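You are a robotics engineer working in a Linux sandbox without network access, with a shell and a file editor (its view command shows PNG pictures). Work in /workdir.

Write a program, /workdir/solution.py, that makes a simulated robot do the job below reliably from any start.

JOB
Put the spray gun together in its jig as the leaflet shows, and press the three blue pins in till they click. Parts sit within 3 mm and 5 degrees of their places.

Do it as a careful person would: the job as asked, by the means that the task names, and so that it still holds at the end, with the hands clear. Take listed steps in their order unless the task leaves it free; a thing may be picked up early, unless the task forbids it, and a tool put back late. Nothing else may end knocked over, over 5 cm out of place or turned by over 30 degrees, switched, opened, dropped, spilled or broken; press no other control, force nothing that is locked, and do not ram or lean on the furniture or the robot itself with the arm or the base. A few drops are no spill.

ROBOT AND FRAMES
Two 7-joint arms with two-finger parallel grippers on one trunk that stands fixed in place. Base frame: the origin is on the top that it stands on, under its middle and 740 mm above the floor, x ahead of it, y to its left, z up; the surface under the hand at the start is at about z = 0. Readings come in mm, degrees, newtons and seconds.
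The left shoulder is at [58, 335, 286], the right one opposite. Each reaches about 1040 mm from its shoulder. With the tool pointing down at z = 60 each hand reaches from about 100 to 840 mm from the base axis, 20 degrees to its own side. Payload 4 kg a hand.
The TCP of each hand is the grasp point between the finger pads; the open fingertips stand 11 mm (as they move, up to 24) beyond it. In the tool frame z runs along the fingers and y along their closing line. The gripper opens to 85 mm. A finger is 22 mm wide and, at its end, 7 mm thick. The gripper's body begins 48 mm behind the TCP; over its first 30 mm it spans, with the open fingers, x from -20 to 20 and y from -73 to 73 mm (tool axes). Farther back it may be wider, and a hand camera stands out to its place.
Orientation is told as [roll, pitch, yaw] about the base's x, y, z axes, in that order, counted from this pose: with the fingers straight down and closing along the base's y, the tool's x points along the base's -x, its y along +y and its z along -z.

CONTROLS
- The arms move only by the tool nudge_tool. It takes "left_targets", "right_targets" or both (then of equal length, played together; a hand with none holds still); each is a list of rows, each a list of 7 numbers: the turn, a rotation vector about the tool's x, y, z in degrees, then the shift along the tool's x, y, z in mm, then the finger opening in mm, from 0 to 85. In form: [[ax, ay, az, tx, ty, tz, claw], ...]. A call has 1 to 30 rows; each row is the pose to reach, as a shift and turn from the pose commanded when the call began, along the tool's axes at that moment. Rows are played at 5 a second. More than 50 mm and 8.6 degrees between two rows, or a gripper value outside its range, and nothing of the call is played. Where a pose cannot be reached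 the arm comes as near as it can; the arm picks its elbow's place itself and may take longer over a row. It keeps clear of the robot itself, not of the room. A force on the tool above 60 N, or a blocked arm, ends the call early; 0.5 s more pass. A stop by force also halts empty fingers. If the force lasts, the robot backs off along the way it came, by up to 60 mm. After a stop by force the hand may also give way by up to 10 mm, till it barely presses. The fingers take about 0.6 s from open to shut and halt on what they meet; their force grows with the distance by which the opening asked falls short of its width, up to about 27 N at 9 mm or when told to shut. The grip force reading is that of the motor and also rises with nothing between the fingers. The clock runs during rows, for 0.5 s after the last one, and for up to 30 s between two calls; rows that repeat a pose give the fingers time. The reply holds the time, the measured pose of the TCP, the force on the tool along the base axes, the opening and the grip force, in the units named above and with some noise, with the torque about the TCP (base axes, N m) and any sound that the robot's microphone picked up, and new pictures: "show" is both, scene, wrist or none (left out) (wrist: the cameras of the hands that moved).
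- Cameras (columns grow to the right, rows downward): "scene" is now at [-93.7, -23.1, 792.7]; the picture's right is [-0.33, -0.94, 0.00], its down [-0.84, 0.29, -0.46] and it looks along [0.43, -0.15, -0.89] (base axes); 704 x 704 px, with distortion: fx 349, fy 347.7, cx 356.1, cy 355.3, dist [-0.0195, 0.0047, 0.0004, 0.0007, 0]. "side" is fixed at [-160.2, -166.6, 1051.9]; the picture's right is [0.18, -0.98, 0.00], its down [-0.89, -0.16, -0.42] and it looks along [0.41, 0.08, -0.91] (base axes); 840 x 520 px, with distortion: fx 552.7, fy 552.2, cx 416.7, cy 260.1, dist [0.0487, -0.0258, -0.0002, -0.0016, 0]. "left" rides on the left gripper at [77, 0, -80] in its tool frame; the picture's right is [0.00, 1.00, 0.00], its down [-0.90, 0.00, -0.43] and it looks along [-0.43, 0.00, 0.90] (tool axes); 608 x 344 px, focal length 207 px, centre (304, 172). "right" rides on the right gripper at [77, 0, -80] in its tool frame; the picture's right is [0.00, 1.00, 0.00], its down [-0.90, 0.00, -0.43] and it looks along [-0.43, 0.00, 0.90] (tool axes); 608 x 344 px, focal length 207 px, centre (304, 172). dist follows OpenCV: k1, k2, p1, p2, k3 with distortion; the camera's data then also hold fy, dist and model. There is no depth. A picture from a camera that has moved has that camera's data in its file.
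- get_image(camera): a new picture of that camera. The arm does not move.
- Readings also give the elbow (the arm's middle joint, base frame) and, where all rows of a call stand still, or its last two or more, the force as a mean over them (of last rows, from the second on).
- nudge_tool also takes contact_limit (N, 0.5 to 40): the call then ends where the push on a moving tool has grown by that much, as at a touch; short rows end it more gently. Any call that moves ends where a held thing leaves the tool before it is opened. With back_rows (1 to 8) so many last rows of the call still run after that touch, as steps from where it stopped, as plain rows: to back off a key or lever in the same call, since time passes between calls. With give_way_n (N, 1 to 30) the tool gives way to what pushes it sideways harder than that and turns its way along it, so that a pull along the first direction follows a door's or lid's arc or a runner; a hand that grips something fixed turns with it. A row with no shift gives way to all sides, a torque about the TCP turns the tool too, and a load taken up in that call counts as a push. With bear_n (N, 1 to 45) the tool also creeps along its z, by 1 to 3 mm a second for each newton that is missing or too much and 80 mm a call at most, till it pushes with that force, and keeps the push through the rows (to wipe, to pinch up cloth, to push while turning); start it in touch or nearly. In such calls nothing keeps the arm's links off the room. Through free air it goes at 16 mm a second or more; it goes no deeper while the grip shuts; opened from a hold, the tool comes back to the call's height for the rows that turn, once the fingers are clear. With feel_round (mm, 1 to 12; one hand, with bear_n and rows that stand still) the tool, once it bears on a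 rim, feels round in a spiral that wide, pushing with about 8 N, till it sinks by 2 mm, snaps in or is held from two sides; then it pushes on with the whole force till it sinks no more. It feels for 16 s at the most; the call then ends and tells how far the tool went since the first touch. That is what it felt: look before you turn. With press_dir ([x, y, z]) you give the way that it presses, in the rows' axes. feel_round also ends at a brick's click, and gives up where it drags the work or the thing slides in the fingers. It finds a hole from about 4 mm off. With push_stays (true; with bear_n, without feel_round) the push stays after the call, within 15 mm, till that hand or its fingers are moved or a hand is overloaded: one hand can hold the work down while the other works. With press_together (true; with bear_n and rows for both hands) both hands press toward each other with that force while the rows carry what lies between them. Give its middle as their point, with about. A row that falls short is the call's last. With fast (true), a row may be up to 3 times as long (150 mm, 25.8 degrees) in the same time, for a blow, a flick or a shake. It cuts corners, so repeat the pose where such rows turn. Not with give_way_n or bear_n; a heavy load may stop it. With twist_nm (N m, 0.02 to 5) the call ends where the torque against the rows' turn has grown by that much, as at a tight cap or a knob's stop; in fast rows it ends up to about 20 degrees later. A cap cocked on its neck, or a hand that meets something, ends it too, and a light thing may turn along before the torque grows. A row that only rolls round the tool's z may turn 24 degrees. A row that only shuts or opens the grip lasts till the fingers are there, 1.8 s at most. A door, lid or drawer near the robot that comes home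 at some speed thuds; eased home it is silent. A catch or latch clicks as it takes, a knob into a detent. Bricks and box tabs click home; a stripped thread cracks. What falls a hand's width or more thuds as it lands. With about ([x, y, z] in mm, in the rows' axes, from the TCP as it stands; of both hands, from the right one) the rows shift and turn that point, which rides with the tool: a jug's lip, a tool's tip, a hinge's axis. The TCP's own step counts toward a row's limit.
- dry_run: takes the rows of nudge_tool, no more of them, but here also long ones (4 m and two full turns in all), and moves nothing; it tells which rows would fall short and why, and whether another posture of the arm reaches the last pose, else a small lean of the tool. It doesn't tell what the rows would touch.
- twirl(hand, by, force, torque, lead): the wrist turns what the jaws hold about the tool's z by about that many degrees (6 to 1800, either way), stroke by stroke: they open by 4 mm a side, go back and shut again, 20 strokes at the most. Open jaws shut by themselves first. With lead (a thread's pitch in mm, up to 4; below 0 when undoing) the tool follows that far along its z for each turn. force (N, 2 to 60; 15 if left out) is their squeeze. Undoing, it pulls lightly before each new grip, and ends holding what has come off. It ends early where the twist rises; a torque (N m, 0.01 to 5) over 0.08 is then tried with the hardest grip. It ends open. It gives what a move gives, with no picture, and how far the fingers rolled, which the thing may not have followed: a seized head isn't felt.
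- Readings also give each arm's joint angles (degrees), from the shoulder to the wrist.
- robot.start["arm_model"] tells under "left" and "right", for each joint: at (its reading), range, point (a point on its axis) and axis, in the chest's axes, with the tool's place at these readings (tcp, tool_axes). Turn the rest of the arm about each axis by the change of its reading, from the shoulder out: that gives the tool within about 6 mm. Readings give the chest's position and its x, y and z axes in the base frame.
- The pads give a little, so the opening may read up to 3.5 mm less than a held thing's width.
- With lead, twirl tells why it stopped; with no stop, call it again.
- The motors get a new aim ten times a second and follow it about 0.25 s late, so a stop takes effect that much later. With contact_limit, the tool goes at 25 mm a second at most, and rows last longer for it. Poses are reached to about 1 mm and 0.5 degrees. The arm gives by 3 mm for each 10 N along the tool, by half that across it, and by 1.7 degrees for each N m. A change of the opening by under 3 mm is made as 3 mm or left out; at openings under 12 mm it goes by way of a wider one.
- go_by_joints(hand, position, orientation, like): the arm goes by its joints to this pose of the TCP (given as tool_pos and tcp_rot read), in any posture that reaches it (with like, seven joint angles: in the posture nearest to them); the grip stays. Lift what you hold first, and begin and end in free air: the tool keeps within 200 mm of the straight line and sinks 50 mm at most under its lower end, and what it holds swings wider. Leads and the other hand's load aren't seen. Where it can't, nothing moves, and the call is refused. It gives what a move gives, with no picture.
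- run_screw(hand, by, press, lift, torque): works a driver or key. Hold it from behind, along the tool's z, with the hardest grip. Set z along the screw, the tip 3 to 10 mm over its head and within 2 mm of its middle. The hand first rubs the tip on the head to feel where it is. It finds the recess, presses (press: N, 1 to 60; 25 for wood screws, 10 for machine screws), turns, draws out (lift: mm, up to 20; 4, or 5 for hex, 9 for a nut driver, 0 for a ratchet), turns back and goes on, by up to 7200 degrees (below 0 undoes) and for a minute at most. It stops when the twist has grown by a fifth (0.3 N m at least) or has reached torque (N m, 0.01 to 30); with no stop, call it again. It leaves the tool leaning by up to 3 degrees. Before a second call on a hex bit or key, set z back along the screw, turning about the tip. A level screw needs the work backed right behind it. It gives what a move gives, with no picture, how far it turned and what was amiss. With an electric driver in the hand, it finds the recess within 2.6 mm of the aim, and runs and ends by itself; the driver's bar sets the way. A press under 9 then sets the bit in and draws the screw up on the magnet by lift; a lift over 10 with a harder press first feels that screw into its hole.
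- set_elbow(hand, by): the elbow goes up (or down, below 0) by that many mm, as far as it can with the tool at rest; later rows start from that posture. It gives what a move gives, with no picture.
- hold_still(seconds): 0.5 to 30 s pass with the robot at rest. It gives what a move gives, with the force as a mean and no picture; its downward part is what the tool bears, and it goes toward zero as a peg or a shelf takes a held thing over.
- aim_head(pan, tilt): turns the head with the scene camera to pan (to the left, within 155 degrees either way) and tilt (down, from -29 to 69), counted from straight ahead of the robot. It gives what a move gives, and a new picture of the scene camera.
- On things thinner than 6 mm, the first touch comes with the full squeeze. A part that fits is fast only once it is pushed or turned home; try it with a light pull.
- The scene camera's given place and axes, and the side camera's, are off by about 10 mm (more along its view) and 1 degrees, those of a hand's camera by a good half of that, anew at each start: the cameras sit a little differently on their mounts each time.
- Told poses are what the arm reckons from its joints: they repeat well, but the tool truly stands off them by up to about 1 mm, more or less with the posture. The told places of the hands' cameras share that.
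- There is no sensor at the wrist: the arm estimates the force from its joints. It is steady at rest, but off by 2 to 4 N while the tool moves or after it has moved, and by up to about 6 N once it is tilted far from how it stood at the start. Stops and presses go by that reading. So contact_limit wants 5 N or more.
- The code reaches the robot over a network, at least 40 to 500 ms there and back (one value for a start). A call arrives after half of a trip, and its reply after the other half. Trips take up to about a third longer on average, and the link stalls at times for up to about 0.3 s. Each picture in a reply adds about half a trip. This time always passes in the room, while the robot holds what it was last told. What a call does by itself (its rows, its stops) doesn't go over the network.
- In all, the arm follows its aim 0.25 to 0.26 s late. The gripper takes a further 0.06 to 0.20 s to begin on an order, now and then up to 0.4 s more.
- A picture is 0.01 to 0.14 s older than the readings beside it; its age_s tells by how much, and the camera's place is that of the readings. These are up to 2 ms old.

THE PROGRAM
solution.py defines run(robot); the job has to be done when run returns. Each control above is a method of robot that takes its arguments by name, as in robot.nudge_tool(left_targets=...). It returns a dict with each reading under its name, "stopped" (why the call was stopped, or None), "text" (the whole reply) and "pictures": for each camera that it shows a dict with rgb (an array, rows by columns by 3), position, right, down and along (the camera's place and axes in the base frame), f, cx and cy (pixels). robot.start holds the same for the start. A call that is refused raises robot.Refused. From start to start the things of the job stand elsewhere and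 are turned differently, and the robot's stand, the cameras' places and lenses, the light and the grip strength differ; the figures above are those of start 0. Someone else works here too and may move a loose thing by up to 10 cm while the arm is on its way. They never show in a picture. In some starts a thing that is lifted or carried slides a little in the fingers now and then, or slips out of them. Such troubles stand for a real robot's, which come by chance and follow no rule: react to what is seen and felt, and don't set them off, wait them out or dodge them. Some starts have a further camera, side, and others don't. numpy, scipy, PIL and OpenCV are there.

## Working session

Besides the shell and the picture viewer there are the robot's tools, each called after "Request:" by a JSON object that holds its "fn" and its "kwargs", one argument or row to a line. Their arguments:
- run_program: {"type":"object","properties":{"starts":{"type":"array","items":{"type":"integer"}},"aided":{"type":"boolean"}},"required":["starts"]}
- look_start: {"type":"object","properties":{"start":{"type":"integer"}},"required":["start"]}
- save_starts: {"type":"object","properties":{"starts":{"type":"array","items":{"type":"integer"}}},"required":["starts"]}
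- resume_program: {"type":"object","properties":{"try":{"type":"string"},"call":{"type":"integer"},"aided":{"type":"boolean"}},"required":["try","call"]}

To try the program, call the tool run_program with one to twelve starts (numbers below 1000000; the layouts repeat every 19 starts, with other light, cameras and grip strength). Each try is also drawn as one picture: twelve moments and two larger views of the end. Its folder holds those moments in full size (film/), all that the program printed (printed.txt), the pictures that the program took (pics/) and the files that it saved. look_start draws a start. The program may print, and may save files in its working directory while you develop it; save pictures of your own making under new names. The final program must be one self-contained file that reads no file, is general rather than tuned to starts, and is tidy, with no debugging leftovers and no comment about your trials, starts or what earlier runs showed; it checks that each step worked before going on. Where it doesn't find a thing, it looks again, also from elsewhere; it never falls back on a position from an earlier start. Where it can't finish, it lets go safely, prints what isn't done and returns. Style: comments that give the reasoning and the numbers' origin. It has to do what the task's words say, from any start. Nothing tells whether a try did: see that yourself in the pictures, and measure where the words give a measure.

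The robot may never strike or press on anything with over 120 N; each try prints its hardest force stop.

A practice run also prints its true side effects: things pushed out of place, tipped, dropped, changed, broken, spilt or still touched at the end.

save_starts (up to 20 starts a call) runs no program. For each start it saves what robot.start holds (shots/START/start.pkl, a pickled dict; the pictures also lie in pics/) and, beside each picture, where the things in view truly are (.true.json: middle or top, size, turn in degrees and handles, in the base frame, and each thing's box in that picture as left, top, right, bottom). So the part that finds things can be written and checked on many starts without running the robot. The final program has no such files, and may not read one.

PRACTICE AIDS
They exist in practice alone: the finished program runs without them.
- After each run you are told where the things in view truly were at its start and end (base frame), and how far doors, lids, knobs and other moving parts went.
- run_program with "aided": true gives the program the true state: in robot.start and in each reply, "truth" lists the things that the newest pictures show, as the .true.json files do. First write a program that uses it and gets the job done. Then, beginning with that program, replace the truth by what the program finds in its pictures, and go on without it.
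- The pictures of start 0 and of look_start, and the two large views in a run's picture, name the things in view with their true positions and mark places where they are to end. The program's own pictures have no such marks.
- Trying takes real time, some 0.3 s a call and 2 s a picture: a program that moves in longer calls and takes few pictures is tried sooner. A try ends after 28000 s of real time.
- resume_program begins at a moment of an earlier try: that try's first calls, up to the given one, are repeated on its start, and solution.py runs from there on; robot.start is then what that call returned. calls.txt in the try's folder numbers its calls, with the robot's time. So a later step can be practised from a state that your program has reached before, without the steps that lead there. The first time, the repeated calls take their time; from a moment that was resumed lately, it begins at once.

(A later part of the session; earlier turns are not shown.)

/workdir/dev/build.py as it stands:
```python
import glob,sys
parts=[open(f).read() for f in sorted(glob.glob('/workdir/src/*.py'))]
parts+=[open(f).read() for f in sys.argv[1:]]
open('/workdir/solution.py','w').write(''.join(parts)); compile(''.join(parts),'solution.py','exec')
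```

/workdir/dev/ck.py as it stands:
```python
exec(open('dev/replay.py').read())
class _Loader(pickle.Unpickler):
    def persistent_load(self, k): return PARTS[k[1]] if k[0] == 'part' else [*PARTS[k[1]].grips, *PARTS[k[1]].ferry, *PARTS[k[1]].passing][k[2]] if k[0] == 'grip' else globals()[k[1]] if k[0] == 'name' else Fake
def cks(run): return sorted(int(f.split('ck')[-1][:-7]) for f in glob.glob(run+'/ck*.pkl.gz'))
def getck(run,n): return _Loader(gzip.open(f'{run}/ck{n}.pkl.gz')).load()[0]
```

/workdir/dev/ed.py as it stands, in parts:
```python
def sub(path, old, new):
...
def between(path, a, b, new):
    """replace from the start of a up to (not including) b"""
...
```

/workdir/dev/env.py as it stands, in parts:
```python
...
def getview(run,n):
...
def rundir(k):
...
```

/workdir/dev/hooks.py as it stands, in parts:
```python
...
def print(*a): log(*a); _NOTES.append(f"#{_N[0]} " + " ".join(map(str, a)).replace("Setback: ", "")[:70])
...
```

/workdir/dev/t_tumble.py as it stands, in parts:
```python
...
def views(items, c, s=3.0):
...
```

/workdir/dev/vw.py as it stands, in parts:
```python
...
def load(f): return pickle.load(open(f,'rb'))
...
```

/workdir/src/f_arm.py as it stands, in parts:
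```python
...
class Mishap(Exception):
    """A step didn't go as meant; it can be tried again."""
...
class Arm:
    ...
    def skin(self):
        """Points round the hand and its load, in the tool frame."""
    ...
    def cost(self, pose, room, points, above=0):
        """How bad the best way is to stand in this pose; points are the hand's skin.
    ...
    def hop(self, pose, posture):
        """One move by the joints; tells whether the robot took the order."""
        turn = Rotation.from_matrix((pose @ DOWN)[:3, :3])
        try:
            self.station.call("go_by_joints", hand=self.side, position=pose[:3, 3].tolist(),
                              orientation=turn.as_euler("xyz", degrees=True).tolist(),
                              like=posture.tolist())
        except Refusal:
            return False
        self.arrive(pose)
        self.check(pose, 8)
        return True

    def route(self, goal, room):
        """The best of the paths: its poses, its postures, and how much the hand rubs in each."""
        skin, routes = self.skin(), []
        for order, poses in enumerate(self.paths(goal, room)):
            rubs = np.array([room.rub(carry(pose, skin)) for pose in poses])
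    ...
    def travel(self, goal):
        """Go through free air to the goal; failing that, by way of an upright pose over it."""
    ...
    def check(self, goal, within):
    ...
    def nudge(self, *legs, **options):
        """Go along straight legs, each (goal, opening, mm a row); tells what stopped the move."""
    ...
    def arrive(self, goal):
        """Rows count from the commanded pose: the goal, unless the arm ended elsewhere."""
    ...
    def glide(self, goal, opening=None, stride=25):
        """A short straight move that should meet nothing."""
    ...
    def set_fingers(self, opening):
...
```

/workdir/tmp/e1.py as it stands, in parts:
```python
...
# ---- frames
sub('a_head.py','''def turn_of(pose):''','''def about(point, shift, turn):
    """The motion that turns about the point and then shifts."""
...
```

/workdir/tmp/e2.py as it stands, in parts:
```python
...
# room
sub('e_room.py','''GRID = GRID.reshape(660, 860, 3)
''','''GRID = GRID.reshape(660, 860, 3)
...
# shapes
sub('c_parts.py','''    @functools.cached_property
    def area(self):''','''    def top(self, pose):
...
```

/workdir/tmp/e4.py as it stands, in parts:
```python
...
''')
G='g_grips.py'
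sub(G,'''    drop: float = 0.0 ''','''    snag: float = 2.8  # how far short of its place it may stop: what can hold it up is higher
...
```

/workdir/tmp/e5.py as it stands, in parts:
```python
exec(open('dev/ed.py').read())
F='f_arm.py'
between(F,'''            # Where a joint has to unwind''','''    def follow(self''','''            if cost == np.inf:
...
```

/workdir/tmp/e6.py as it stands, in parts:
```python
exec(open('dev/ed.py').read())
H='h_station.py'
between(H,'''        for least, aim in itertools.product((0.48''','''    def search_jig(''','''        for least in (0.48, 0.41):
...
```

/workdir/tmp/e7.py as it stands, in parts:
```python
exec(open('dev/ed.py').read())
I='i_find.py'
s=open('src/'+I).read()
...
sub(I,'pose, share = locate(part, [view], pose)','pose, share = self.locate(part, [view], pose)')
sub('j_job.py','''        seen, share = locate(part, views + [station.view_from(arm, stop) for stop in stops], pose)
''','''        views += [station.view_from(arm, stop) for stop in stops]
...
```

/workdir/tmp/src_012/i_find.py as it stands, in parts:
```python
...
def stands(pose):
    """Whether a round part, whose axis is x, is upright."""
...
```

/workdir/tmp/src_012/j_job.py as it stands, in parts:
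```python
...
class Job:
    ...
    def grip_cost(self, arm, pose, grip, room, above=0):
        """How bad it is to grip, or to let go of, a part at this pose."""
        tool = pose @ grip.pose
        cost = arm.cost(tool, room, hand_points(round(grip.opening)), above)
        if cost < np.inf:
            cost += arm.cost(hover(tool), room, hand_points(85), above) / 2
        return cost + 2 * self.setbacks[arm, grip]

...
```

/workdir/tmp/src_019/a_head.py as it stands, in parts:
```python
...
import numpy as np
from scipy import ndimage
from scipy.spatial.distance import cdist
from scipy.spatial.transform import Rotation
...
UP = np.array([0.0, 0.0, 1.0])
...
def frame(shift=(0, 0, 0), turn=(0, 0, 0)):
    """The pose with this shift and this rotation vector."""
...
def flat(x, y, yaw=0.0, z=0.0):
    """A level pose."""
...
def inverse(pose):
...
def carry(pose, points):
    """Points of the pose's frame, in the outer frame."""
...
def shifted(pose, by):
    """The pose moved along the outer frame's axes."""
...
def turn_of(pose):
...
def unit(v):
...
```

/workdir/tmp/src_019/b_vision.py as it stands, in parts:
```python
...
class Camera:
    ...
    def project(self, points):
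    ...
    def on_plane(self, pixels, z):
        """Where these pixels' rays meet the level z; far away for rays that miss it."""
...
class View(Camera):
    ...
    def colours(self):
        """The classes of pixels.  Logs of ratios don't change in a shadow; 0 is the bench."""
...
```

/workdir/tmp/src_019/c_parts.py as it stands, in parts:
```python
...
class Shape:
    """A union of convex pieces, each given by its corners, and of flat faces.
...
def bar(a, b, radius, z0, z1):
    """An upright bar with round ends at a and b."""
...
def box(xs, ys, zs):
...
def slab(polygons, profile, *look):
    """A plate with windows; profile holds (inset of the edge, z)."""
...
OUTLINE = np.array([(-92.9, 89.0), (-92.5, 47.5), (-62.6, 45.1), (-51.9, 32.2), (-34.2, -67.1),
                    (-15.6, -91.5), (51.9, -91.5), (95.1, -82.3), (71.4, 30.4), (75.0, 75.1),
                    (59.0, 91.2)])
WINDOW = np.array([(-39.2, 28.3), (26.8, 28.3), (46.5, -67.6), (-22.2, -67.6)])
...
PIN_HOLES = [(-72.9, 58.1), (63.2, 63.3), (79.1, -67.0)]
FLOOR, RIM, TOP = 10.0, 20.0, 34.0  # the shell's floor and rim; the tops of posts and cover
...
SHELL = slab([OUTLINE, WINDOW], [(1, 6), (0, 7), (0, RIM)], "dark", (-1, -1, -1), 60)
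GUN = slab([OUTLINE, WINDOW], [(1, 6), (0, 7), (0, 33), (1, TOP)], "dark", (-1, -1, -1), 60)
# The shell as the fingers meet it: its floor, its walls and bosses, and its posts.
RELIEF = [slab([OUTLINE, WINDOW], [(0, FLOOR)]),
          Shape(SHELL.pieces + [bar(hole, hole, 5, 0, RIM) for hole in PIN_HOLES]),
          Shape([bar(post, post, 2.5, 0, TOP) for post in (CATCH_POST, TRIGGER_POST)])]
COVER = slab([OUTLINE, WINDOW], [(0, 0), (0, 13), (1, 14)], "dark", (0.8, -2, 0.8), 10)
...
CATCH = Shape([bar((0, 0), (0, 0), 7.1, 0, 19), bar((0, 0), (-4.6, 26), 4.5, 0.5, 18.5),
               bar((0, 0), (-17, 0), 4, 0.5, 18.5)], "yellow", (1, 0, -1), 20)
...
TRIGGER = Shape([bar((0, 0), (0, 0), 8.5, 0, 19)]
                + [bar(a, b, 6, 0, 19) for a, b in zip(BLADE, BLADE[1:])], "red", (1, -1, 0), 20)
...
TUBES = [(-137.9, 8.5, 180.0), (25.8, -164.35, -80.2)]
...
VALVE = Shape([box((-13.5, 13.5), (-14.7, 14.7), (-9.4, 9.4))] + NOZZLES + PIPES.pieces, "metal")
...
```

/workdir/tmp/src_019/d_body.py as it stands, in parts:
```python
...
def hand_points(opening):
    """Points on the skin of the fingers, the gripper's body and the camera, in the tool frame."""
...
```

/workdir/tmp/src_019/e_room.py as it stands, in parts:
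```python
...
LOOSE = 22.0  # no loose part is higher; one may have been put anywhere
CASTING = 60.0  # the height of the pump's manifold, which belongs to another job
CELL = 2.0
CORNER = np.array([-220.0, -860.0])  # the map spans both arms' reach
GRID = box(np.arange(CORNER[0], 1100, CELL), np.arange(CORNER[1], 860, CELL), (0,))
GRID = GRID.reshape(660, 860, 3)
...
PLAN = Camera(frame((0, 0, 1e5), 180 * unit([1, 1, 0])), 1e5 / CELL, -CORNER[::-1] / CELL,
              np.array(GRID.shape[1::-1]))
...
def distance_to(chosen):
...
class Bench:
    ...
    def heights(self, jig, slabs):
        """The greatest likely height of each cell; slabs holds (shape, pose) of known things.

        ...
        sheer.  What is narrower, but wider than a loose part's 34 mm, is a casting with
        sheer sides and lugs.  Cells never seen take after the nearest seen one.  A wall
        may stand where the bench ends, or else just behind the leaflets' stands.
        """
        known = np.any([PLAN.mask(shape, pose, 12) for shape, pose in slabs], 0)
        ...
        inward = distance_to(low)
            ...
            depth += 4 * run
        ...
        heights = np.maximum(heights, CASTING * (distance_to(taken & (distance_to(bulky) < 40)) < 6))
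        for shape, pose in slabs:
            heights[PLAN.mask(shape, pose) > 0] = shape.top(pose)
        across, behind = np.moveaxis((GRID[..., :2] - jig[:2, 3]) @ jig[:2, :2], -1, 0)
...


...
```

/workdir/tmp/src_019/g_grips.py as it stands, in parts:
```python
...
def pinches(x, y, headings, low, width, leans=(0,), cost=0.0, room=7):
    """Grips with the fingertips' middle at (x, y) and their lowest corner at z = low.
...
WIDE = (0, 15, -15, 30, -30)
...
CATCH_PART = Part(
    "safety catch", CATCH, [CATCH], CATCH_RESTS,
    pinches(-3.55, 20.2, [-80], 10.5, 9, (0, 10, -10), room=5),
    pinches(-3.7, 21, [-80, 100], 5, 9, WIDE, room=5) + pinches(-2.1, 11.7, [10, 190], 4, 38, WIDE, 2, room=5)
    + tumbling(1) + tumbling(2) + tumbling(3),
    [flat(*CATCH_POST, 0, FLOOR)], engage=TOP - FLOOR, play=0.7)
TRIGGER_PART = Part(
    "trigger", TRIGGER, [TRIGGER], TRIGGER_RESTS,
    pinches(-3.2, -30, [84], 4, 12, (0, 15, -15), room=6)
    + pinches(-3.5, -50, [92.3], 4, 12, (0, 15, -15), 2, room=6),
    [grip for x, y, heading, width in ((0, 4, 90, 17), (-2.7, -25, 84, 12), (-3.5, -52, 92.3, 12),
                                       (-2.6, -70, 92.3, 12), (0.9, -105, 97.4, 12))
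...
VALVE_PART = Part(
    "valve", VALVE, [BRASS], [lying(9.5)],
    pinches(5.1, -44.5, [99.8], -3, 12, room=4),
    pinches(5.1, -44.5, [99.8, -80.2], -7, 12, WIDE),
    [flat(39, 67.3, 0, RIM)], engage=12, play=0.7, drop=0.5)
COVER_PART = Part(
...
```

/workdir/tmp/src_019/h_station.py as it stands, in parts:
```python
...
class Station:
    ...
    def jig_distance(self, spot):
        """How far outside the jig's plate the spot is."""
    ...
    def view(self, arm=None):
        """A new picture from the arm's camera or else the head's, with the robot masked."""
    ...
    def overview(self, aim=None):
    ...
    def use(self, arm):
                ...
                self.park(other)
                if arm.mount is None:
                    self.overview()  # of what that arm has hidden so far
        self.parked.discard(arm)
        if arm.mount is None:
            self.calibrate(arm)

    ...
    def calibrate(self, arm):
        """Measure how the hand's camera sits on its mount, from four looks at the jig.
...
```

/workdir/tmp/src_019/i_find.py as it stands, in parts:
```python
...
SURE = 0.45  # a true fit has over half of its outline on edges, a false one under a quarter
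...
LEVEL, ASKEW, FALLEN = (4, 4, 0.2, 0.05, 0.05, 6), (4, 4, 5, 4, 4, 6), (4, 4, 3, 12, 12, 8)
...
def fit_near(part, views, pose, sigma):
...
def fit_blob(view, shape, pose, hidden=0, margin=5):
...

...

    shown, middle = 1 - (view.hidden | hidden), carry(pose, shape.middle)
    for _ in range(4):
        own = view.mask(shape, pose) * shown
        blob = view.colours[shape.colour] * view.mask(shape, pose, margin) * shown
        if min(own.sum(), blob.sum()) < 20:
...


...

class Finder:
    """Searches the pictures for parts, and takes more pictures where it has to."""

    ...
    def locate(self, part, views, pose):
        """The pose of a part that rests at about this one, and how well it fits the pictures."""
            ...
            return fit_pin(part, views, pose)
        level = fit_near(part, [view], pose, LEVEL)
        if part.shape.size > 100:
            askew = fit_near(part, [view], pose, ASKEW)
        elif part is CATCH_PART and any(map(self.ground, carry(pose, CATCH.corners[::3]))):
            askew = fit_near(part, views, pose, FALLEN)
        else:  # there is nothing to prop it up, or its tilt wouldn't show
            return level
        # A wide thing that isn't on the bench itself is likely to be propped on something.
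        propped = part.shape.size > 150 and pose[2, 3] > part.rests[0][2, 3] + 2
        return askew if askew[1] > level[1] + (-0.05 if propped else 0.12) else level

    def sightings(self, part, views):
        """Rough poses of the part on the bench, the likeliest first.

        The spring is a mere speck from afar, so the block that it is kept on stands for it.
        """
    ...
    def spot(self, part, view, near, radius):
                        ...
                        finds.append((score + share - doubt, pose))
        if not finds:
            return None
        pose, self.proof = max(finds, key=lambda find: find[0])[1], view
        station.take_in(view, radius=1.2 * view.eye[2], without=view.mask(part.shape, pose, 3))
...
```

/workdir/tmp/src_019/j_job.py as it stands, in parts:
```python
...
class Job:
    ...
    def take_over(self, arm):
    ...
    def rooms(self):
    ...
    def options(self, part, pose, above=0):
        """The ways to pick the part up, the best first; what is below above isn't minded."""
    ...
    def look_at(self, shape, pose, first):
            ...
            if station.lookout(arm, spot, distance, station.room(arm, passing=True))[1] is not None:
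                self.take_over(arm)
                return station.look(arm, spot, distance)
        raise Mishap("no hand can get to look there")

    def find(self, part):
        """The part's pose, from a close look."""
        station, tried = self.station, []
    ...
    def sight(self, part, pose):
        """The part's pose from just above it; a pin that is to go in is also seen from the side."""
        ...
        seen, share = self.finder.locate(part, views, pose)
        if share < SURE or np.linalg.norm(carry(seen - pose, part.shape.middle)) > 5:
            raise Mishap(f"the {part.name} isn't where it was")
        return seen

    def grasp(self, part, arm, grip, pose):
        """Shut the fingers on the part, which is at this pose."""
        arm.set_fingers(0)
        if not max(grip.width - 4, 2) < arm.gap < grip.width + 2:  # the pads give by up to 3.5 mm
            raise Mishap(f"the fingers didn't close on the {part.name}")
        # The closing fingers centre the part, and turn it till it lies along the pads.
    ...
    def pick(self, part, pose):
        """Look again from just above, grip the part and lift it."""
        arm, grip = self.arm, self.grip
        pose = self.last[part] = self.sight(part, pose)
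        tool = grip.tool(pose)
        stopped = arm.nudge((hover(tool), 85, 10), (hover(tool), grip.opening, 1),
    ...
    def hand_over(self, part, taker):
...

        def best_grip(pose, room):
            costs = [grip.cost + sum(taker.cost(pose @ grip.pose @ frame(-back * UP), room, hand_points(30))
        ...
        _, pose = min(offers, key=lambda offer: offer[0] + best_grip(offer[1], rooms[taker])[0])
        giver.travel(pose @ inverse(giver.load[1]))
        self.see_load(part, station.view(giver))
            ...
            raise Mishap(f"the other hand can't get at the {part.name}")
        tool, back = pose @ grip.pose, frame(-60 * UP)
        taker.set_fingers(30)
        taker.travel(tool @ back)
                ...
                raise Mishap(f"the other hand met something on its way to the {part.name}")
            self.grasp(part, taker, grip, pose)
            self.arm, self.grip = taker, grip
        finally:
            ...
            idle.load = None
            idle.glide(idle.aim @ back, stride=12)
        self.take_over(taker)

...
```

View /workdir/tmp/a.png

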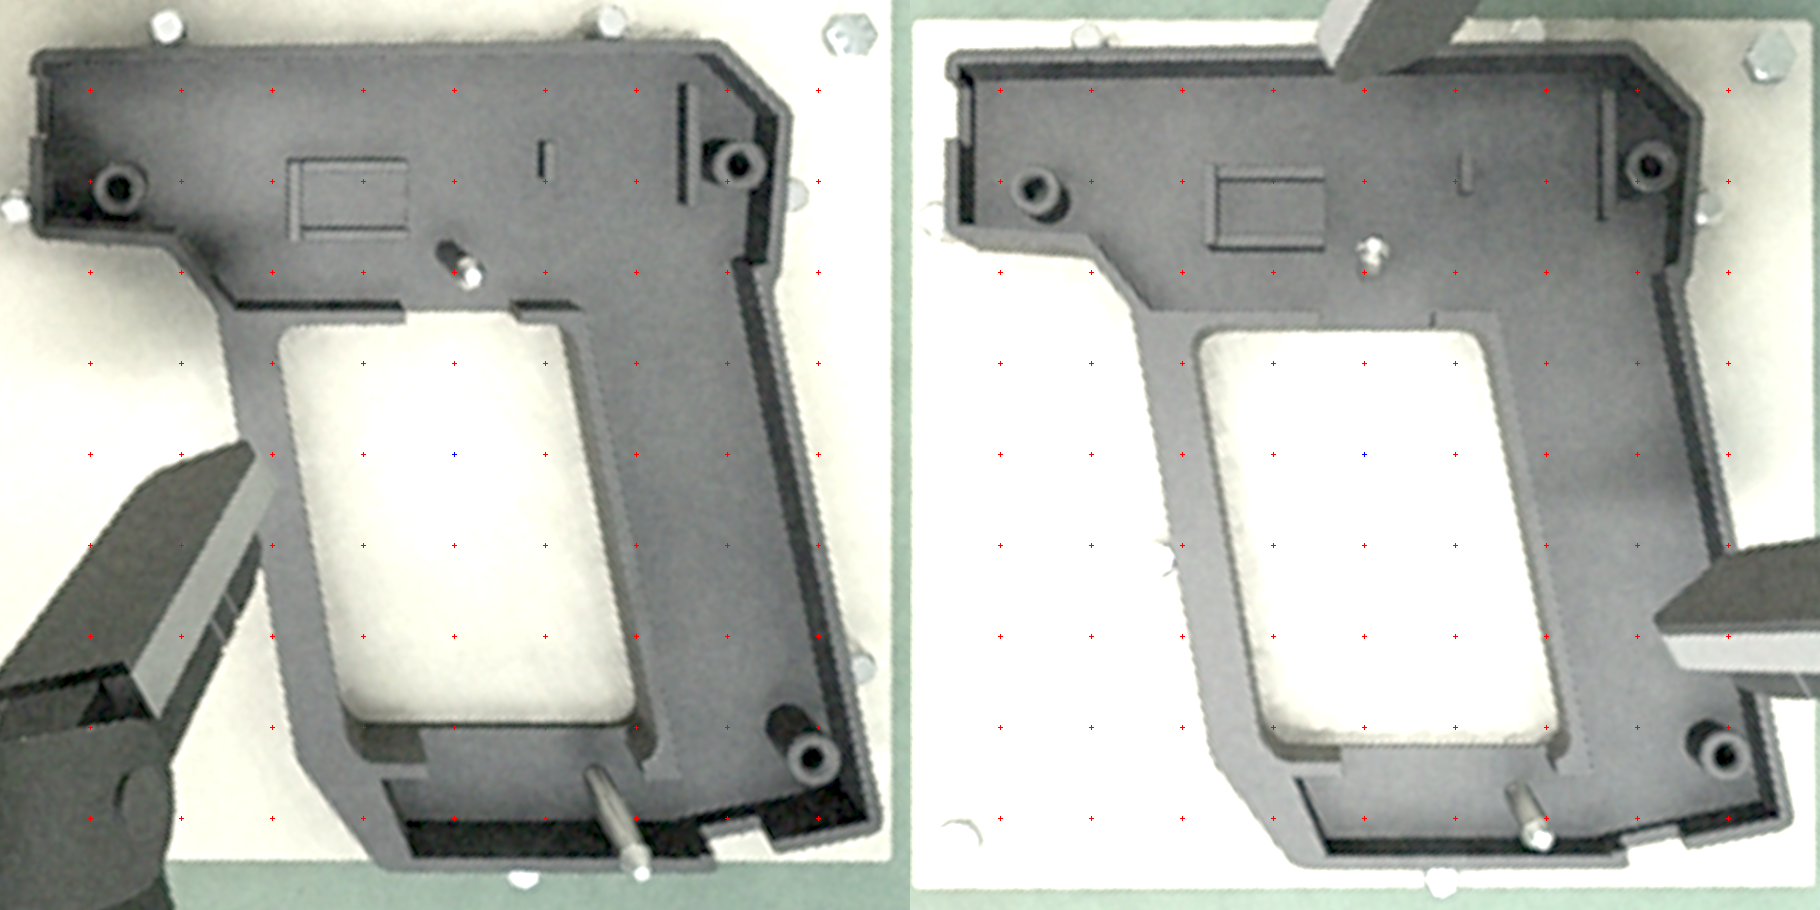

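```bash
cd /workdir; python3 - <<'E'
exec(open('dev/ed.py').read())
sub('a_head.py','from scipy import ndimage\n','from scipy import ndimage, optimize\n')
sub('c_parts.py','''# The shell as the fingers meet it: its floor, its walls and bosses, and its posts.
RELIEF = [slab([OUTLINE, WINDOW], [(0, FLOOR)]),
          Shape(SHELL.pieces + [bar(hole, hole, 5, 0, RIM) for hole in PIN_HOLES]),
''','''# The shell as the fingers meet it: its floor; the pocket; its walls, bosses, ribs and trigger
# guard; and its posts.
RELIEF = [slab([OUTLINE, WINDOW], [(0, FLOOR)]),
          Shape([bar((-34, y), (-10, y), 1, 0, 17) for y in (48, 62)]),
          Shape(SHELL.pieces + [bar(hole, hole, 5, 0, RIM) for hole in PIN_HOLES]
                + [bar((x, a), (x, b), 1, 0, RIM) for x, a, b in ((-34, 48, 62), (21, 60, 68), (53, 55, 80))]
                + [bar((-45, 26), (-28, -66), 5, 0, RIM)]),
''')
sub('e_room.py','''CASTING = 60.0  # the height of the pump's manifold, which belongs to another job
''','''CASTING = 60.0  # the height of the pump's manifold, which belongs to another job
PUMP = 110.0  # that of the pump with its studs
''')
sub('e_room.py','''        sheer sides and lugs.  Cells never seen take after the nearest seen one.  A wall
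        may stand where the bench ends, or else just behind the leaflets' stands.
''','''        sheer sides and lugs.  Cells never seen take after the nearest seen one, or hold
        the pump, unless the robot's stand hides them.  A wall may stand where the bench
        ends, or else just behind the leaflets' stands.
''')
sub('e_room.py','''        for shape, pose in slabs:
            heights[PLAN''','''        unseen = (distance_to(self.seen | known) > 12) & (np.linalg.norm(GRID, axis=2) > 130)
        heights = np.maximum(heights, PUMP * unseen)
        for shape, pose in slabs:
            heights[PLAN''')
sub('h_station.py','''        if arm.mount is None:
            self.calibrate(arm)
''','''        if arm.mount is None:
            self.calibrate(arm)
            self.overview()  # of what this one has hidden
''')
sub('f_arm.py','''        self.arrive(pose)
        self.check(pose, 8)
        return True
''','''        self.arrive(pose)
        try:
            self.check(pose, 8)
        finally:
            if self.station.reply["stopped"]:  # it may have met what the map lacks: rise off that
                self.nudge((shifted(self.aim, 50 * UP), self.opening, 12))
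        return True
''')
sub('i_find.py','''class Finder:
''','''def brass_poses(view):
    """Poses of the valve that put its block and its two nozzles on three blobs of brass.

    These also find it where it lies askew across the jig, whose white passes for steel.
    """
    marks = np.array([(0, 0, 5)] + [carry(flat(*end), (9.7, 0, 0)) for end in TUBES])
    _, _, stats, centres = cv2.connectedComponentsWithStats(np.uint8(view.colours["yellow"]))
    for pixels in itertools.permutations(centres[1:][stats[1:, 4] > 40], 3):
        spots = view.on_plane(pixels, RIM)
        if (np.abs(cdist(spots, spots) - cdist(marks, marks)).max() < 30
                and np.cross(*(spots[1:] - spots[0]))[2] > 0):
            start = flat(*spots[0, :2], np.angle(complex(*(spots[0] - spots[1])[:2]), deg=True), RIM)

            def misses(x):
                seen = view.project(carry(start @ frame(x[:3], x[3:]), marks))
                return np.r_[(seen - pixels).ravel(), x / (30, 30, 10, 6, 6, 20)]

            x = optimize.least_squares(misses, np.zeros(6)).x
            yield start @ frame(x[:3], x[3:])


class Finder:
''')
E
cat > tmp/t1.py <<'E'
exec(open('dev/ck.py').read())
run=rundir('19_5'); 
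for f in sorted(glob.glob(run+'/v[0-9][0-9][0-9].pkl')):
    v=getview(run,int(f[-7:-4]))
    if v.d['tool'] is None or not 180<v.number<420: continue
    T=[t for t in v.d['truth'] if t['name']=='gun valve']
    t0=time.time(); L=list(brass_poses(v)); dt=time.time()-t0
    for p in L:
        q,s=fit_near(VALVE_PART,[v],p,ASKEW)
        if s>.3 or T: print(v.number,round(dt,2),carry(p,VALVE.middle).round(),turn_of(p).round(),'->',carry(q,VALVE.middle).round(1),round(np.degrees(np.arccos(q[2,2])),1),round(s,2),T and (T[0]['centre'],T[0].get('tilt')))
E
python3 tmp/t1.py
```

```text
184 0.02 [326.  95.  10.] [ -0.  -2. -90.] -> [326.6  94.8   9.3] 0.1 0.85 ([327.0, 95.0, 10.0], 0)
186 0.02 [327.  94.  12.] [  0.  -1. -90.] -> [326.6  94.8   9.7] 0.4 0.86 ([327.0, 95.0, 10.0], 0)
197 0.02 [313. -23.  17.] [ -5. -11. -90.] -> [309.6 -24.9  12.2] 11.2 0.89 ([309.0, -25.0, 12.0], 12)
211 0.02 [311. -76.  29.] [ 13. -55. -77.] -> [313.4 -79.3  32.4] 50.6 0.55 ([309.0, -25.0, 12.0], 12)
211 0.02 [304. -24.   5.] [ -2. -12. -91.] -> [307.9 -24.7   7.7] 10.8 0.82 ([309.0, -25.0, 12.0], 12)
215 0.02 [288. -63.  15.] [ -0.  -8. -66.] -> [289.8 -63.4  18.3] 9.0 0.34 ([309.0, -25.0, 12.0], 12)
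215 0.02 [308. -25.  15.] [ -2. -11. -91.] -> [307.9 -26.   12.2] 12.0 0.93 ([309.0, -25.0, 12.0], 12)
305 0.02 [311. -25.  13.] [ -5.  -5. -91.] -> [307.9 -25.4  12.6] 12.7 0.93 ([309.0, -25.0, 12.0], 12)
305 0.02 [323. -57.  46.] [ -7.  34. -76.] -> [319.8 -54.8  51.9] 29.9 0.37 ([309.0, -25.0, 12.0], 12)
312 0.04 [498. 535. -37.] [ 36. -82. -81.] -> [496.7 532.7 -37.7] 80.0 0.24 ([309.0, -25.0, 12.0], 12)
321 0.02 [289. -65.  12.] [  2. -13. -64.] -> [283.4 -66.5   9.6] 11.2 0.28 ([309.0, -25.0, 12.0], 12)
323 0.03 [286. -63.  14.] [ -1.  -5. -66.] -> [286.5 -62.8  16.8] 7.3 0.35 ([309.0, -25.0, 12.0], 12)
323 0.03 [308. -25.  14.] [ -2. -11. -91.] -> [308.1 -25.7  12.2] 12.2 0.93 ([309.0, -25.0, 12.0], 12)
415 0.02 [309. -25.  15.] [ -3.  -8. -91.] -> [308.5 -25.4  11.5] 11.7 0.94 ([309.0, -25.0, 12.0], 12)
417 0.03 [332. -61.  36.] [  3. -50. -72.] -> [332.1 -62.5  39.9] 49.0 0.36 ([309.0, -25.0, 12.0], 12)
417 0.03 [309. -25.  14.] [ -2. -12. -91.] -> [308.5 -25.4  12.4] 12.6 0.94 ([309.0, -25.0, 12.0], 12)
417 0.03 [294. -63.  18.] [  1. -15. -67.] -> [293.7 -63.   17. ] 13.7 0.21 ([309.0, -25.0, 12.0], 12)
```

```bash
cd /workdir; python3 - <<'E'
exec(open('dev/ed.py').read())
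sub('i_find.py','''            x = optimize.least_squares(misses, np.zeros(6)).x
            yield start @ frame(x[:3], x[3:])
''','''            best = optimize.least_squares(misses, np.zeros(6))
            if best.cost < 12:  # five standard deviations
                yield start @ frame(best.x[:3], best.x[3:])
''')
sub('i_find.py','''        if not finds:
            return None
''','''        if part is VALVE_PART and not finds:
            finds = [(share, pose) for rough in brass_poses(view)
                     for pose, share in [fit_near(part, [view], rough, ASKEW)] if share > SURE]
        if not finds:
            return None
''')
sub('g_grips.py','''    pinches(5.1, -44.5, [99.8, -80.2], -7, 12, WIDE),
''','''    pinches(5.1, -44.5, [99.8, -80.2], -7, 12, WIDE) + pinches(9.5, -70, [99.8, -80.2], -7, 12, WIDE, 5),
''')
between('j_job.py','''        def best_grip(pose, room):''','''        giver.travel(pose @ inverse(giver.load[1]))''','''        back, held = frame(-60 * UP), giver.load[1]

        def cost_of(arm, tool, room, points):
            """Each hand has to be able to stand there, and to back away."""
            return arm.cost(tool, room, points) + arm.cost(tool @ back, room, hand_points(30))

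        def best_grip(pose, room):
            costs = [grip.cost + cost_of(taker, pose @ grip.pose, room, hand_points(30)) for grip in grips]
            return min(costs), grips[np.argmin(costs)]

        offers = []
        for spot, yaw, roll in itertools.product(box(range(250, 600, 100), (-120, 0, 120), (85, 130, 180)),
                                                 range(0, 360, 45), (45, -45, 90, -90)):
            pose = frame(spot, yaw * UP) @ frame(turn=(0, roll, 0)) @ frame(-part.shape.middle)
            if max((pose @ inverse(held))[2, 2], -pose[2, 2]) < 0.1:  # no tool points up
                offers.append((cost_of(giver, pose @ inverse(held), rooms[giver], giver.skin())
                               + spot[2] / 25 + 5 * (station.jig_distance(spot) < 60), pose))
        offers = sorted(offers, key=lambda offer: offer[0])[:60]
        _, pose = min(offers, key=lambda offer: offer[0] + best_grip(offer[1], rooms[taker])[0])
''')
sub('j_job.py','''        giver.travel(pose @ inverse(giver.load[1]))''','''        giver.travel(pose @ inverse(held))''')
sub('j_job.py','''        tool, back = pose @ grip.pose, frame(-60 * UP)
''','''        tool = pose @ grip.pose
''')
sub('j_job.py','''            idle.glide(idle.aim @ back, stride=12)
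''','''            idle.nudge((idle.aim @ back, 35, 12))
''')
E
python3 dev/undef.py | grep -v "unused local"; python3 dev/lg.py 19_1 125 160 0.8 | cut -c1-150
```

```text
undefined self in top
undefined pose in top
unused globals ['_HELD', '_K', '_os', '_time', 'restore', 'toppled']
#125 393s r go (318.8,108.1,96.9|0,45,0) q[0,60,-63,126,137,19,14] off[-0.8 0.1 -0.3]
TRUTH trigger [351, 120, 85, 90, 135]
fit v126 TRIGGER [-0.7 0.3 0.2 0.3 -2. 0.1] 0.97/117
#127 395s l nu (172.7,640.1,340.0|160,0,0) gap 30.8 F[2, 1, 0]
#128 398s l go (345.5,291.2,190.5|179,34,-3) q[12,22,47,123,-42,74,61]
#129 400s l go (402.9,174.8,140.4|185,45,-5) q[13,35,33,125,-67,71,64]
#130 404s l nu (403.3,131.9,98.3|185,45,-4) gap 30.8 F[-1, 2, 1]
#131 406s l nu (403.4,132.3,98.2|185,45,-4) gap 16.8 F[-1, 3, 0]
#132 407s l nu (403.4,132.3,98.2|185,45,-4) gap 35.1 F[-1, 1, -1]
#133 409s l nu (403.6,175.5,140.5|185,45,-4) gap 35.1 F[1, 0, -2]
Setback: the fingers didn't close on the trigger.
#134 415s r go (188.8,19.8,74.6|0,0,2) q[35,40,-49,117,42,43,70] off[-0.8 -0.1 0.3]
TRUTH trigger [221, 20, 57, -171, 90]
#135 419s r nu (188.7,19.8,28.1|0,0,2) gap 18.7 F[1, 0, 2] off[-0.8 -0.1 1. ]
TRUTH trigger [221, 20, 10, -171, 90]
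lower trigger short 1.0
#136 420s r nu (189.0,19.7,26.9|0,0,2) gap 25.0 F[2, 2, -1] off[-0.6 -1. 0.5]
TRUTH trigger [221, 19, 9, 180, 90]
#137 423s r nu (189.0,19.2,71.4|0,0,2) gap 85.0 F[-3, 1, -2]
===== trigger at call 137
options (167.4,10.5,8.5|[-69.3 69.2 69.2]) 120 rF59:13.4 rF56:13.4 rF57:15.9 rF60:16.1
#138 427s l go (249.8,484.9,273.5|168,15,-1) q[26,16,91,113,-18,84,83]
#139 430s l go (172.7,640.6,339.8|160,0,0) q[7,14,95,99,-14,82,110]
#140 433s r go (254.0,20.1,127.0|0,0,25) q[26,41,-33,96,1,62,124]
fit v141 TRIGGER [-1.1 0.2 0.1 -0. -0. -1.2] 1.00/158
fit v141 TRIGGER [-1.7 0.1 1.6 -0.3 -1.5 -1.3] 1.00/159
fit v141 TRIGGER [ 0.4 0.1 0. -0. -0. 0.3] 0.95/160
fit v141 TRIGGER [-0.5 0.2 -1.6 0.3 -0.5 0.2] 1.00/159
options (169.4,28.9,11.5|[ 70.5 -67.5 67.8]) 0 rF65:13.4 rF62:13.5 rF63:15.9 rF66:16.1
#142 437s r go (190.9,19.4,71.8|0,0,0) q[55,32,-19,118,18,33,93]
fit v143 TRIGGER [-3. 0.3 0.1 -0. -0. -0.1] 0.97/188
fit v143 TRIGGER [-2.4 0.2 -0.9 -0.8 -1.2 0. ] 0.98/185
#144 442s r nu (187.2,19.9,26.7|0,0,0) gap 32.4 F[0, -1, 0]
#145 444s r nu (187.2,19.9,26.9|0,0,0) gap 19.1 F[0, -1, 0]
TRUTH trigger [221, 20, 9, 174, 90]
#146 446s r nu (187.1,19.6,74.4|0,0,0) gap 19.1 F[-1, 1, -2] off[-2.1 -0.7 -0.7]
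TRUTH trigger [221, 19, 57, 179, 90]
#147 450s r go (394.2,81.6,91.0|235,-31,-1) q[27,52,-13,78,-21,64,30] off[-2.1 -0.4 -0.8]
TRUTH trigger [367, 59, 77, 146, 59]
#148 454s r go (482.6,107.9,96.5|181,-45,-1) q[18,48,-14,98,-67,34,33] off[-2.2 -0.5 -0.1]
TRUTH trigger [448, 120, 85, 93, 45]
#150 455s l nu (172.8,640.1,339.7|160,0,0) gap 30.0 F[1, 0, 0]
#151 465s l go (345.7,281.2,186.9|-46,-20,-28) q[28,24,70,131,-52,75,-60]
#152 468s l go (397.7,173.7,140.9|8,-45,6) q[15,34,35,126,-68,70,-118]
#153 473s l nu (397.8,130.8,98.6|8,-45,6) gap 30.0 F[0, 3, -1]
#154 474s l nu (397.8,131.0,98.7|8,-45,6) gap 16.8 F[-1, 2, -1]
#155 476s l nu (398.3,130.7,98.7|8,-45,6) gap 35.1 F[-1, 2, -2]
#156 478s l nu (397.5,173.7,140.7|8,-45,6) gap 35.1 F[-1, 0, -1]
Setback: the fingers didn't close on the trigger.
#157 483s r go (250.0,-2.2,78.7|180,-7,0) q[72,28,19,124,-28,27,-30] off[-1.5 -0.3 -0.6]
TRUTH trigger [217, 0, 61, 88, 83]
#158 484s r go (211.4,-20.2,75.6|180,0,1) q[80,28,20,125,-17,30,-47] off[-2.1 -0.2 -1.2]
TRUTH trigger [178, -20, 58, -4, 90]
#159 488s r nu (211.5,-20.2,27.7|180,0,1) gap 18.7 F[0, 0, -1] off[-2.2 -0.1 -1. ]
TRUTH trigger [178, -20, 10, 24, 90]
lower trigger short -0.2
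#160 490s r nu (211.5,-20.2,27.7|180,0,1) gap 25.4 F[0, 0, 0] off[-2.2 -0.1 -0.1]
TRUTH trigger [178, -20, 9, -1, 90]
```

```bash
cd /workdir; python3 - <<'E'
exec(open('dev/ed.py').read())
sub('j_job.py','''    def grasp(self, part, arm, grip, pose):
        """Shut the fingers on the part, which is at this pose."""
        arm.set_fingers(0)
        if not max(grip.width - 4, 2) < arm.gap < grip.width + 2:  # the pads give by up to 3.5 mm
''','''    def grasp(self, part, arm, grip, pose, doubt=0):
        """Shut the fingers on the part, which is at this pose; its width is unsure by doubt."""
        arm.set_fingers(0)
        if arm.gap < 2 or abs(arm.gap + 1 - grip.width) > 3 + doubt:  # the pads give by up to 3.5 mm
''')
sub('j_job.py','''            self.grasp(part, taker, grip, pose)
''','''            self.grasp(part, taker, grip, pose, 5)  # on its side, its hub can be taken for its tail
''')
E
grep -n "Setback" runs/019_start4/log.txt | head -30; python3 dev/lg.py 19_4 60 112 0.4 | grep -v " go \| nu " | cut -c1-130
```

```text
31:Setback: DROP safe.
123:Setback: DROP trig.
170:Setback: the trigger isn't where it was.
215:Setback: the trigger isn't where it was.
268:Setback: the trigger isn't where it was.
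350:Setback: DROP spri.
399:Setback: DROP valv.
483:Setback: DROP cove.
581:Setback: DROP pin .
646:Setback: DROP pin .
668:Setback: the fingers don't get down to the pin 2.
748:Setback: DROP pin .
fit v60 TRIGGER [-0.9 -0.5 0.1 -0. 0. -0.6] 0.97/136
fit v60 TRIGGER [ 0.1 -0.4 1.4 -1.1 3.4 -0.6] 0.98/138
fit v60 TRIGGER [-1.3 -0.6 0. 0. -0. 1.5] 0.80/138
fit v60 TRIGGER [-2.1 -0.6 1.5 3.3 -2.4 1.6] 0.85/136
options (392.2,53.7,0.1|[ -0. 0. -77.1]) 0 rD0:21.4 rD1:22.4 rD2:23.6 rF16:23.7
fit v64 TRIGGER [-0.2 0.1 -0. 0. -0. 0.2] 0.68/158
fit v64 TRIGGER [-2.7 0.5 -1.4 5.1 0.8 0.3] 0.86/162
TRUTH trigger [340, 45, 10, -79, 0]
TRUTH trigger [340, 45, 59, -79, 0]
TRUTH trigger [271, 6, 59, -81, 0]
TRUTH trigger [281, -110, 58, -89, 1]
TRUTH trigger [333, -133, 30, -97, 0]
Setback: DROP trig.
===== trigger at call 74
sits trigger False
options (355.9,-96.7,0.0|[0. 0. 0.]) 120 rD0:0.4 rD3:2.3 rD2:2.6 rD1:4.1
fit v78 TRIGGER [ 2.4 -1.1 0. -0. -0. -1.9] 0.90/135
fit v78 TRIGGER [-0.1 -1.9 8.4 0.8 -1.7 -1.6] 0.93/137
fit v78 TRIGGER [ 4.2 -0.9 -0. 0. -0. -1.4] 0.93/142
fit v78 TRIGGER [ 1.6 -1.9 10.4 3.6 0.4 -0.8] 0.97/149
fit v78 TRIGGER [-2.1 -0.9 -0. 0. 0. -1. ] 0.82/148
fit v78 TRIGGER [-2.1 -0.7 0.7 3.6 0. -0.8] 0.98/147
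fit v78 TRIGGER [-4.4 -1.2 -0. 0. 0. 0. ] 0.51/160
fit v78 TRIGGER [ -1. 1. -12.5 3.6 -1.5 -0.9] 0.97/151
fit v78 TRIGGER [-4.8 0.7 0. 0. 0. 0.3] 0.77/135
fit v78 TRIGGER [-2.7 0.1 2.5 0.3 2. 0.2] 0.76/139
fit v78 TRIGGER [-0.2 -0.4 -0. 0. -0. -0.8] 0.67/144
fit v78 TRIGGER [ 0.7 -2. 11. 2.4 -1.8 -0.5] 0.77/148
fit v78 TRIGGER [ 0.4 -0.8 0. 0. 0. -0.4] 0.68/148
fit v78 TRIGGER [-0.7 -0.8 2.4 2.5 -3.6 -0.6] 0.79/146
fit v78 TRIGGER [ 0.7 -1.1 0. 0. -0. 0.4] 0.45/161
fit v78 TRIGGER [ 0.7 -0.1 -0.3 6.6 -2.4 0.1] 0.71/161
options (390.6,-137.7,0.0|[ -0. -0. -97.9]) 0 rD2:33.8 rF50:40.0 rF54:40.0 rF24:40.4
fit v80 TRIGGER [-7.4 2.6 0. 0. 0. -2.2] 0.43/136
Setback: the trigger isn't where it was.
===== trigger at call 80
sits trigger False
options (390.6,-137.7,0.0|[ -0. -0. -97.9]) 120 rD3:7.7 rD0:9.8 rD1:10.2 lD0:11.0
fit v84 TRIGGER [ 1.3 -0.8 0. -0. 0. -0.5] 0.79/136
fit v84 TRIGGER [-2.9 -0.8 9.4 -2.4 -2.5 0.1] 0.93/140
fit v84 TRIGGER [ 3.1 -0.6 0. -0. 0. 0.3] 0.92/142
fit v84 TRIGGER [-0.6 -0.7 10.9 0.4 0.5 0.6] 0.97/150
fit v84 TRIGGER [-0.5 -0.4 0. 0. 0. 0.7] 0.97/150
fit v84 TRIGGER [-0.7 -0.4 1.1 0.4 0.4 0.7] 0.97/152
fit v84 TRIGGER [-2.8 -0.3 -0. 0. 0. 1. ] 0.70/161
fit v84 TRIGGER [ 1.8 -0.1 -12.5 0.4 -0.4 0.7] 0.99/149
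fit v84 TRIGGER [ 3.3 -0.9 0. -0. 0. -0.2] 0.57/134
fit v84 TRIGGER [ 0.7 -0.8 8. -3.9 -0.5 0.1] 0.77/137
fit v84 TRIGGER [ 2.3 -0.6 -0. 0. -0. 0.2] 0.66/141
fit v84 TRIGGER [-1.6 -0.7 11. -0.5 -1.7 0.9] 0.86/147
fit v84 TRIGGER [-1.1 -0.5 0. -0. -0. 0.9] 0.84/150
fit v84 TRIGGER [-2.7 -0.3 2.4 -1.1 -4.8 0.9] 0.84/148
fit v84 TRIGGER [-3.6 -0.4 -0. 0. -0. 1.4] 0.61/160
fit v84 TRIGGER [-3.8 0.3 -9.3 0.5 -9. 1.1] 0.82/153
options (388.7,-139.6,11.9|[ 0.3 -3.9 -97.4]) 0 rD2:16.8 lD2:18.2 rD1:22.3 lD1:23.9
fit v86 TRIGGER [-8.7 2.5 0. -0. -0. -0.9] 0.55/132
fit v86 TRIGGER [-4. 1.5 7.4 9.8 -0.5 -0.1] 0.70/146
Setback: the trigger isn't where it was.
===== trigger at call 86
sits trigger False
options (388.7,-139.6,11.9|[ 0.3 -3.9 -97.4]) 120 rD3:13.3 lD3:13.7 lD4:13.7 lD0:14.4
fit v90 TRIGGER [ 3.4 -1. 0. -0. 0. -0.5] 0.82/128
fit v90 TRIGGER [-1.6 -1. 12.2 -1.3 -2. 0.2] 0.92/138
fit v90 TRIGGER [ 2.7 -0.7 0. -0. 0. 0.2] 0.90/136
fit v90 TRIGGER [-0.8 -0.9 11. 0.7 0.8 0.6] 0.97/142
fit v90 TRIGGER [-0.7 -0.5 0. 0. -0. 0.6] 0.97/141
fit v90 TRIGGER [-0.8 -0.5 1.4 0.7 0.2 0.6] 0.98/142
fit v90 TRIGGER [ 0. -0.4 -0. 0. -0. 0.9] 0.72/150
fit v90 TRIGGER [ 4.5 -0. -11.5 0.8 -1.7 0.6] 0.97/143
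fit v90 TRIGGER [ 2.1 -0.6 -2.6 -4.3 -0.3 -1.2] 0.41/170
fit v90 TRIGGER [ 1.9 -0.8 0. -0. 0. -0.2] 0.62/129
fit v90 TRIGGER [ 0.3 -1.1 7.7 -2.3 -0.2 0.3] 0.76/134
fit v90 TRIGGER [-0.8 -0.5 0. -0. -0. 0.5] 0.68/135
fit v90 TRIGGER [-1.7 -0.9 10.8 -0.6 -1.2 1. ] 0.85/143
fit v90 TRIGGER [-1.2 -0.5 0. -0. -0. 1. ] 0.85/142
fit v90 TRIGGER [-1.8 -0.5 1.4 -0.5 -1.8 1. ] 0.85/142
fit v90 TRIGGER [-0.1 -0.8 -0. 0. -0. 0.7] 0.59/150
fit v90 TRIGGER [ -1.9 0. -12.1 -0.6 -2.5 1. ] 0.85/143
options (389.0,-139.3,10.0|[ -0. -0. -97.3]) 0 lD2:23.1 lD4:27.9 rF24:28.1 rF14:28.9
fit v104 TRIGGER [-8.6 1.7 0. -0. -0. -1.1] 0.56/146
fit v104 TRIGGER [-2.6 0.3 5.9 -0.4 -3.2 -1.4] 0.65/147
Setback: the trigger isn't where it was.
===== trigger at call 104
sits trigger False
options (389.0,-139.3,10.0|[ -0. -0. -97.3]) 120 lD4:12.0 lD3:14.8 lD1:17.4 lD0:19.5
fit v108 TRIGGER [ 1.2 -1.1 0. 0. 0. 0.3] 0.57/133
fit v108 TRIGGER [-5.7 -0.4 20.8 -1.3 1.5 0.6] 0.98/145
fit v108 TRIGGER [ 3. -0.6 0. 0. -0. 0. ] 0.87/139
fit v108 TRIGGER [-0.4 -0.3 11.1 -0. 1. 0.5] 0.97/147
fit v108 TRIGGER [-0.5 -0.3 0. -0. 0. 0.5] 0.99/143
fit v108 TRIGGER [-0.7 -0.5 1.2 -1.4 0.6 0.6] 0.97/147
fit v108 TRIGGER [-2.3 -0.2 -0. 0. 0. 1.1] 0.82/159
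fit v108 TRIGGER [ 1.6 -0.5 -12.3 -1.4 -0.8 0.6] 0.98/143
fit v108 TRIGGER [ 3.1 -0.9 0. 0. -0. -0.2] 0.53/135
fit v108 TRIGGER [ 0.2 0. 7.6 4.7 -3. 0.6] 0.70/139
fit v108 TRIGGER [ 1.6 -0.6 0. 0. -0. 0.4] 0.61/142
fit v108 TRIGGER [-2. 0.2 11.6 2.3 -3.8 1.3] 0.79/148
fit v108 TRIGGER [-1. -0.3 0. -0. -0. 1. ] 0.79/145
fit v108 TRIGGER [-1.6 -0.4 1.4 -2. -1.9 1.1] 0.79/145
fit v108 TRIGGER [-1.4 -0.4 -0. -0. -0. 0.7] 0.61/158
fit v108 TRIGGER [ -3.1 -0.3 -10.8 -2.6 -6. 1. ] 0.80/151
options (385.0,-139.8,19.6|[ -2.2 -0. -96.9]) 0 lD4:10.7 lD3:13.4 lD1:15.5 rD3:17.5
fit v110 TRIGGER [ 0.2 -0.2 -0. -0. -0. -0.2] 0.88/193
fit v110 TRIGGER [ 0.1 -0.2 0.1 -0.2 -1.5 -0.1] 0.95/189
```

```bash
cd /workdir; python3 - <<'E'
exec(open('dev/ed.py').read())
between('i_find.py','''        level = fit_near(part, [view], pose, LEVEL)
''','''    def sightings(''','''        level = fit_near(part, [view], pose, LEVEL)
        if part.shape.size < 100 and not (part is CATCH_PART
                                          and any(map(self.ground, carry(pose, CATCH.corners[::3])))):
            return level  # there is nothing to prop it up, or its tilt wouldn't show
        # One picture leaves the height open, so a second is searched along its line of sight.
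        ray = unit(carry(pose, part.shape.middle) - views[0].eye)
        askew, share = max((fit_near(part, views, shifted(pose, far * ray), FALLEN if part is CATCH_PART else ASKEW)
                            for far in (0, -12, 12)[:2 * len(views) - 1]), key=lambda find: find[1])
        # A wide thing that isn't on the bench itself is likely to be propped on something.
        propped = part.shape.size > 150 and pose[2, 3] > part.rests[0][2, 3] + 2
        if share < level[1] + (-0.05 if propped else 0.12):
            return level
        return fit_near(part, [view], askew, LEVEL)  # the arm errs differently in each picture

''')
sub('j_job.py','''        if share < SURE or np.linalg.norm(carry(seen - pose, part.shape.middle)) > 5:
            raise Mishap(f"the {part.name} isn't where it was")
        return seen
''','''        if share < SURE:
            raise Mishap(f"the {part.name} isn't where it was")
        self.last[part] = seen
        return seen
''')
sub('j_job.py','''        """Look again from just above, grip the part and lift it."""
        arm, grip = self.arm, self.grip
        pose = self.last[part] = self.sight(part, pose)
''','''        """Come down on the part from just above, grip it and lift it."""
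        arm, grip = self.arm, self.grip
''')
sub('j_job.py','''        for _ in range(4):
            cost, arm, self.grip, place, pose = self.options(part, pose)[0]
''','''        for _ in range(6):
            cost, arm, self.grip, place, planned = self.options(part, pose)[0]
''')
sub('j_job.py','''            self.take_over(arm)
            self.pick(part, pose)
''','''            self.take_over(arm)
            pose = self.sight(part, planned)
            if np.linalg.norm(carry(pose - planned, part.shape.middle)) > 5:
                continue  # another grip may suit it better
            self.pick(part, pose)
''')
E
cat > tmp/t1.py <<'E'
exec(open('dev/ck.py').read())
run=rundir('19_4'); job=getck(run,max(c for c in cks(run) if c<100)); st=job.station; F=job.finder
for a,b,pose in ((78,80,frame((390.6,-137.7,0),(0,0,-97.9))),(84,86,frame((388.7,-139.6,11.9),(.3,-3.9,-97.4))),(90,104,frame((389,-139.3,10),(0,0,-97.3))),(108,110,frame((385,-139.8,19.6),(-2.2,0,-96.9))),(60,64,frame((392.2,53.7,.1),(0,0,-77.1)))):
    p,s=F.locate(TRIGGER_PART,[getview(run,a),getview(run,b)],pose); print(carry(p,TRIGGER.middle),turn_of(p),round(s,2),[(t['centre'],t['yaw']) for t in getview(run,b).d['truth'] if t['name']=='trigger'])
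E
python3 tmp/t1.py
```

```text
[ 331.84 -131.7    28.98] [  2.     2.77 -96.56] 0.65 [([333.0, -133.0, 30.0], -97.0)]
[ 332.92 -132.37   29.2 ] [  0.67   0.28 -96.92] 0.68 [([333.0, -133.0, 30.0], -97.0)]
[ 333.52 -132.16   29.89] [  2.08   1.68 -96.97] 0.71 [([333.0, -133.0, 30.0], -97.0)]
[ 333.39 -132.78   30.26] [ -2.2   0.  -97.1] 0.88 [([333.0, -133.0, 30.0], -97.0)]
[340.87  43.23  10.41] [  3.15   2.99 -76.89] 0.8 [([340.0, 42.0, 10.0], -77.0)]
```

```bash
cd /workdir; python3 dev/build.py dev/hooks.py; python3 dev/undef.py | grep -v "unused local"; df -h /workdir | tail -1; du -sh runs
```

```text
undefined self in top
undefined pose in top
unused globals ['_HELD', '_K', '_os', '_time', 'restore', 'toppled']
/dev/vda        252G   10G   72G  13% /
8.4G	runs
```

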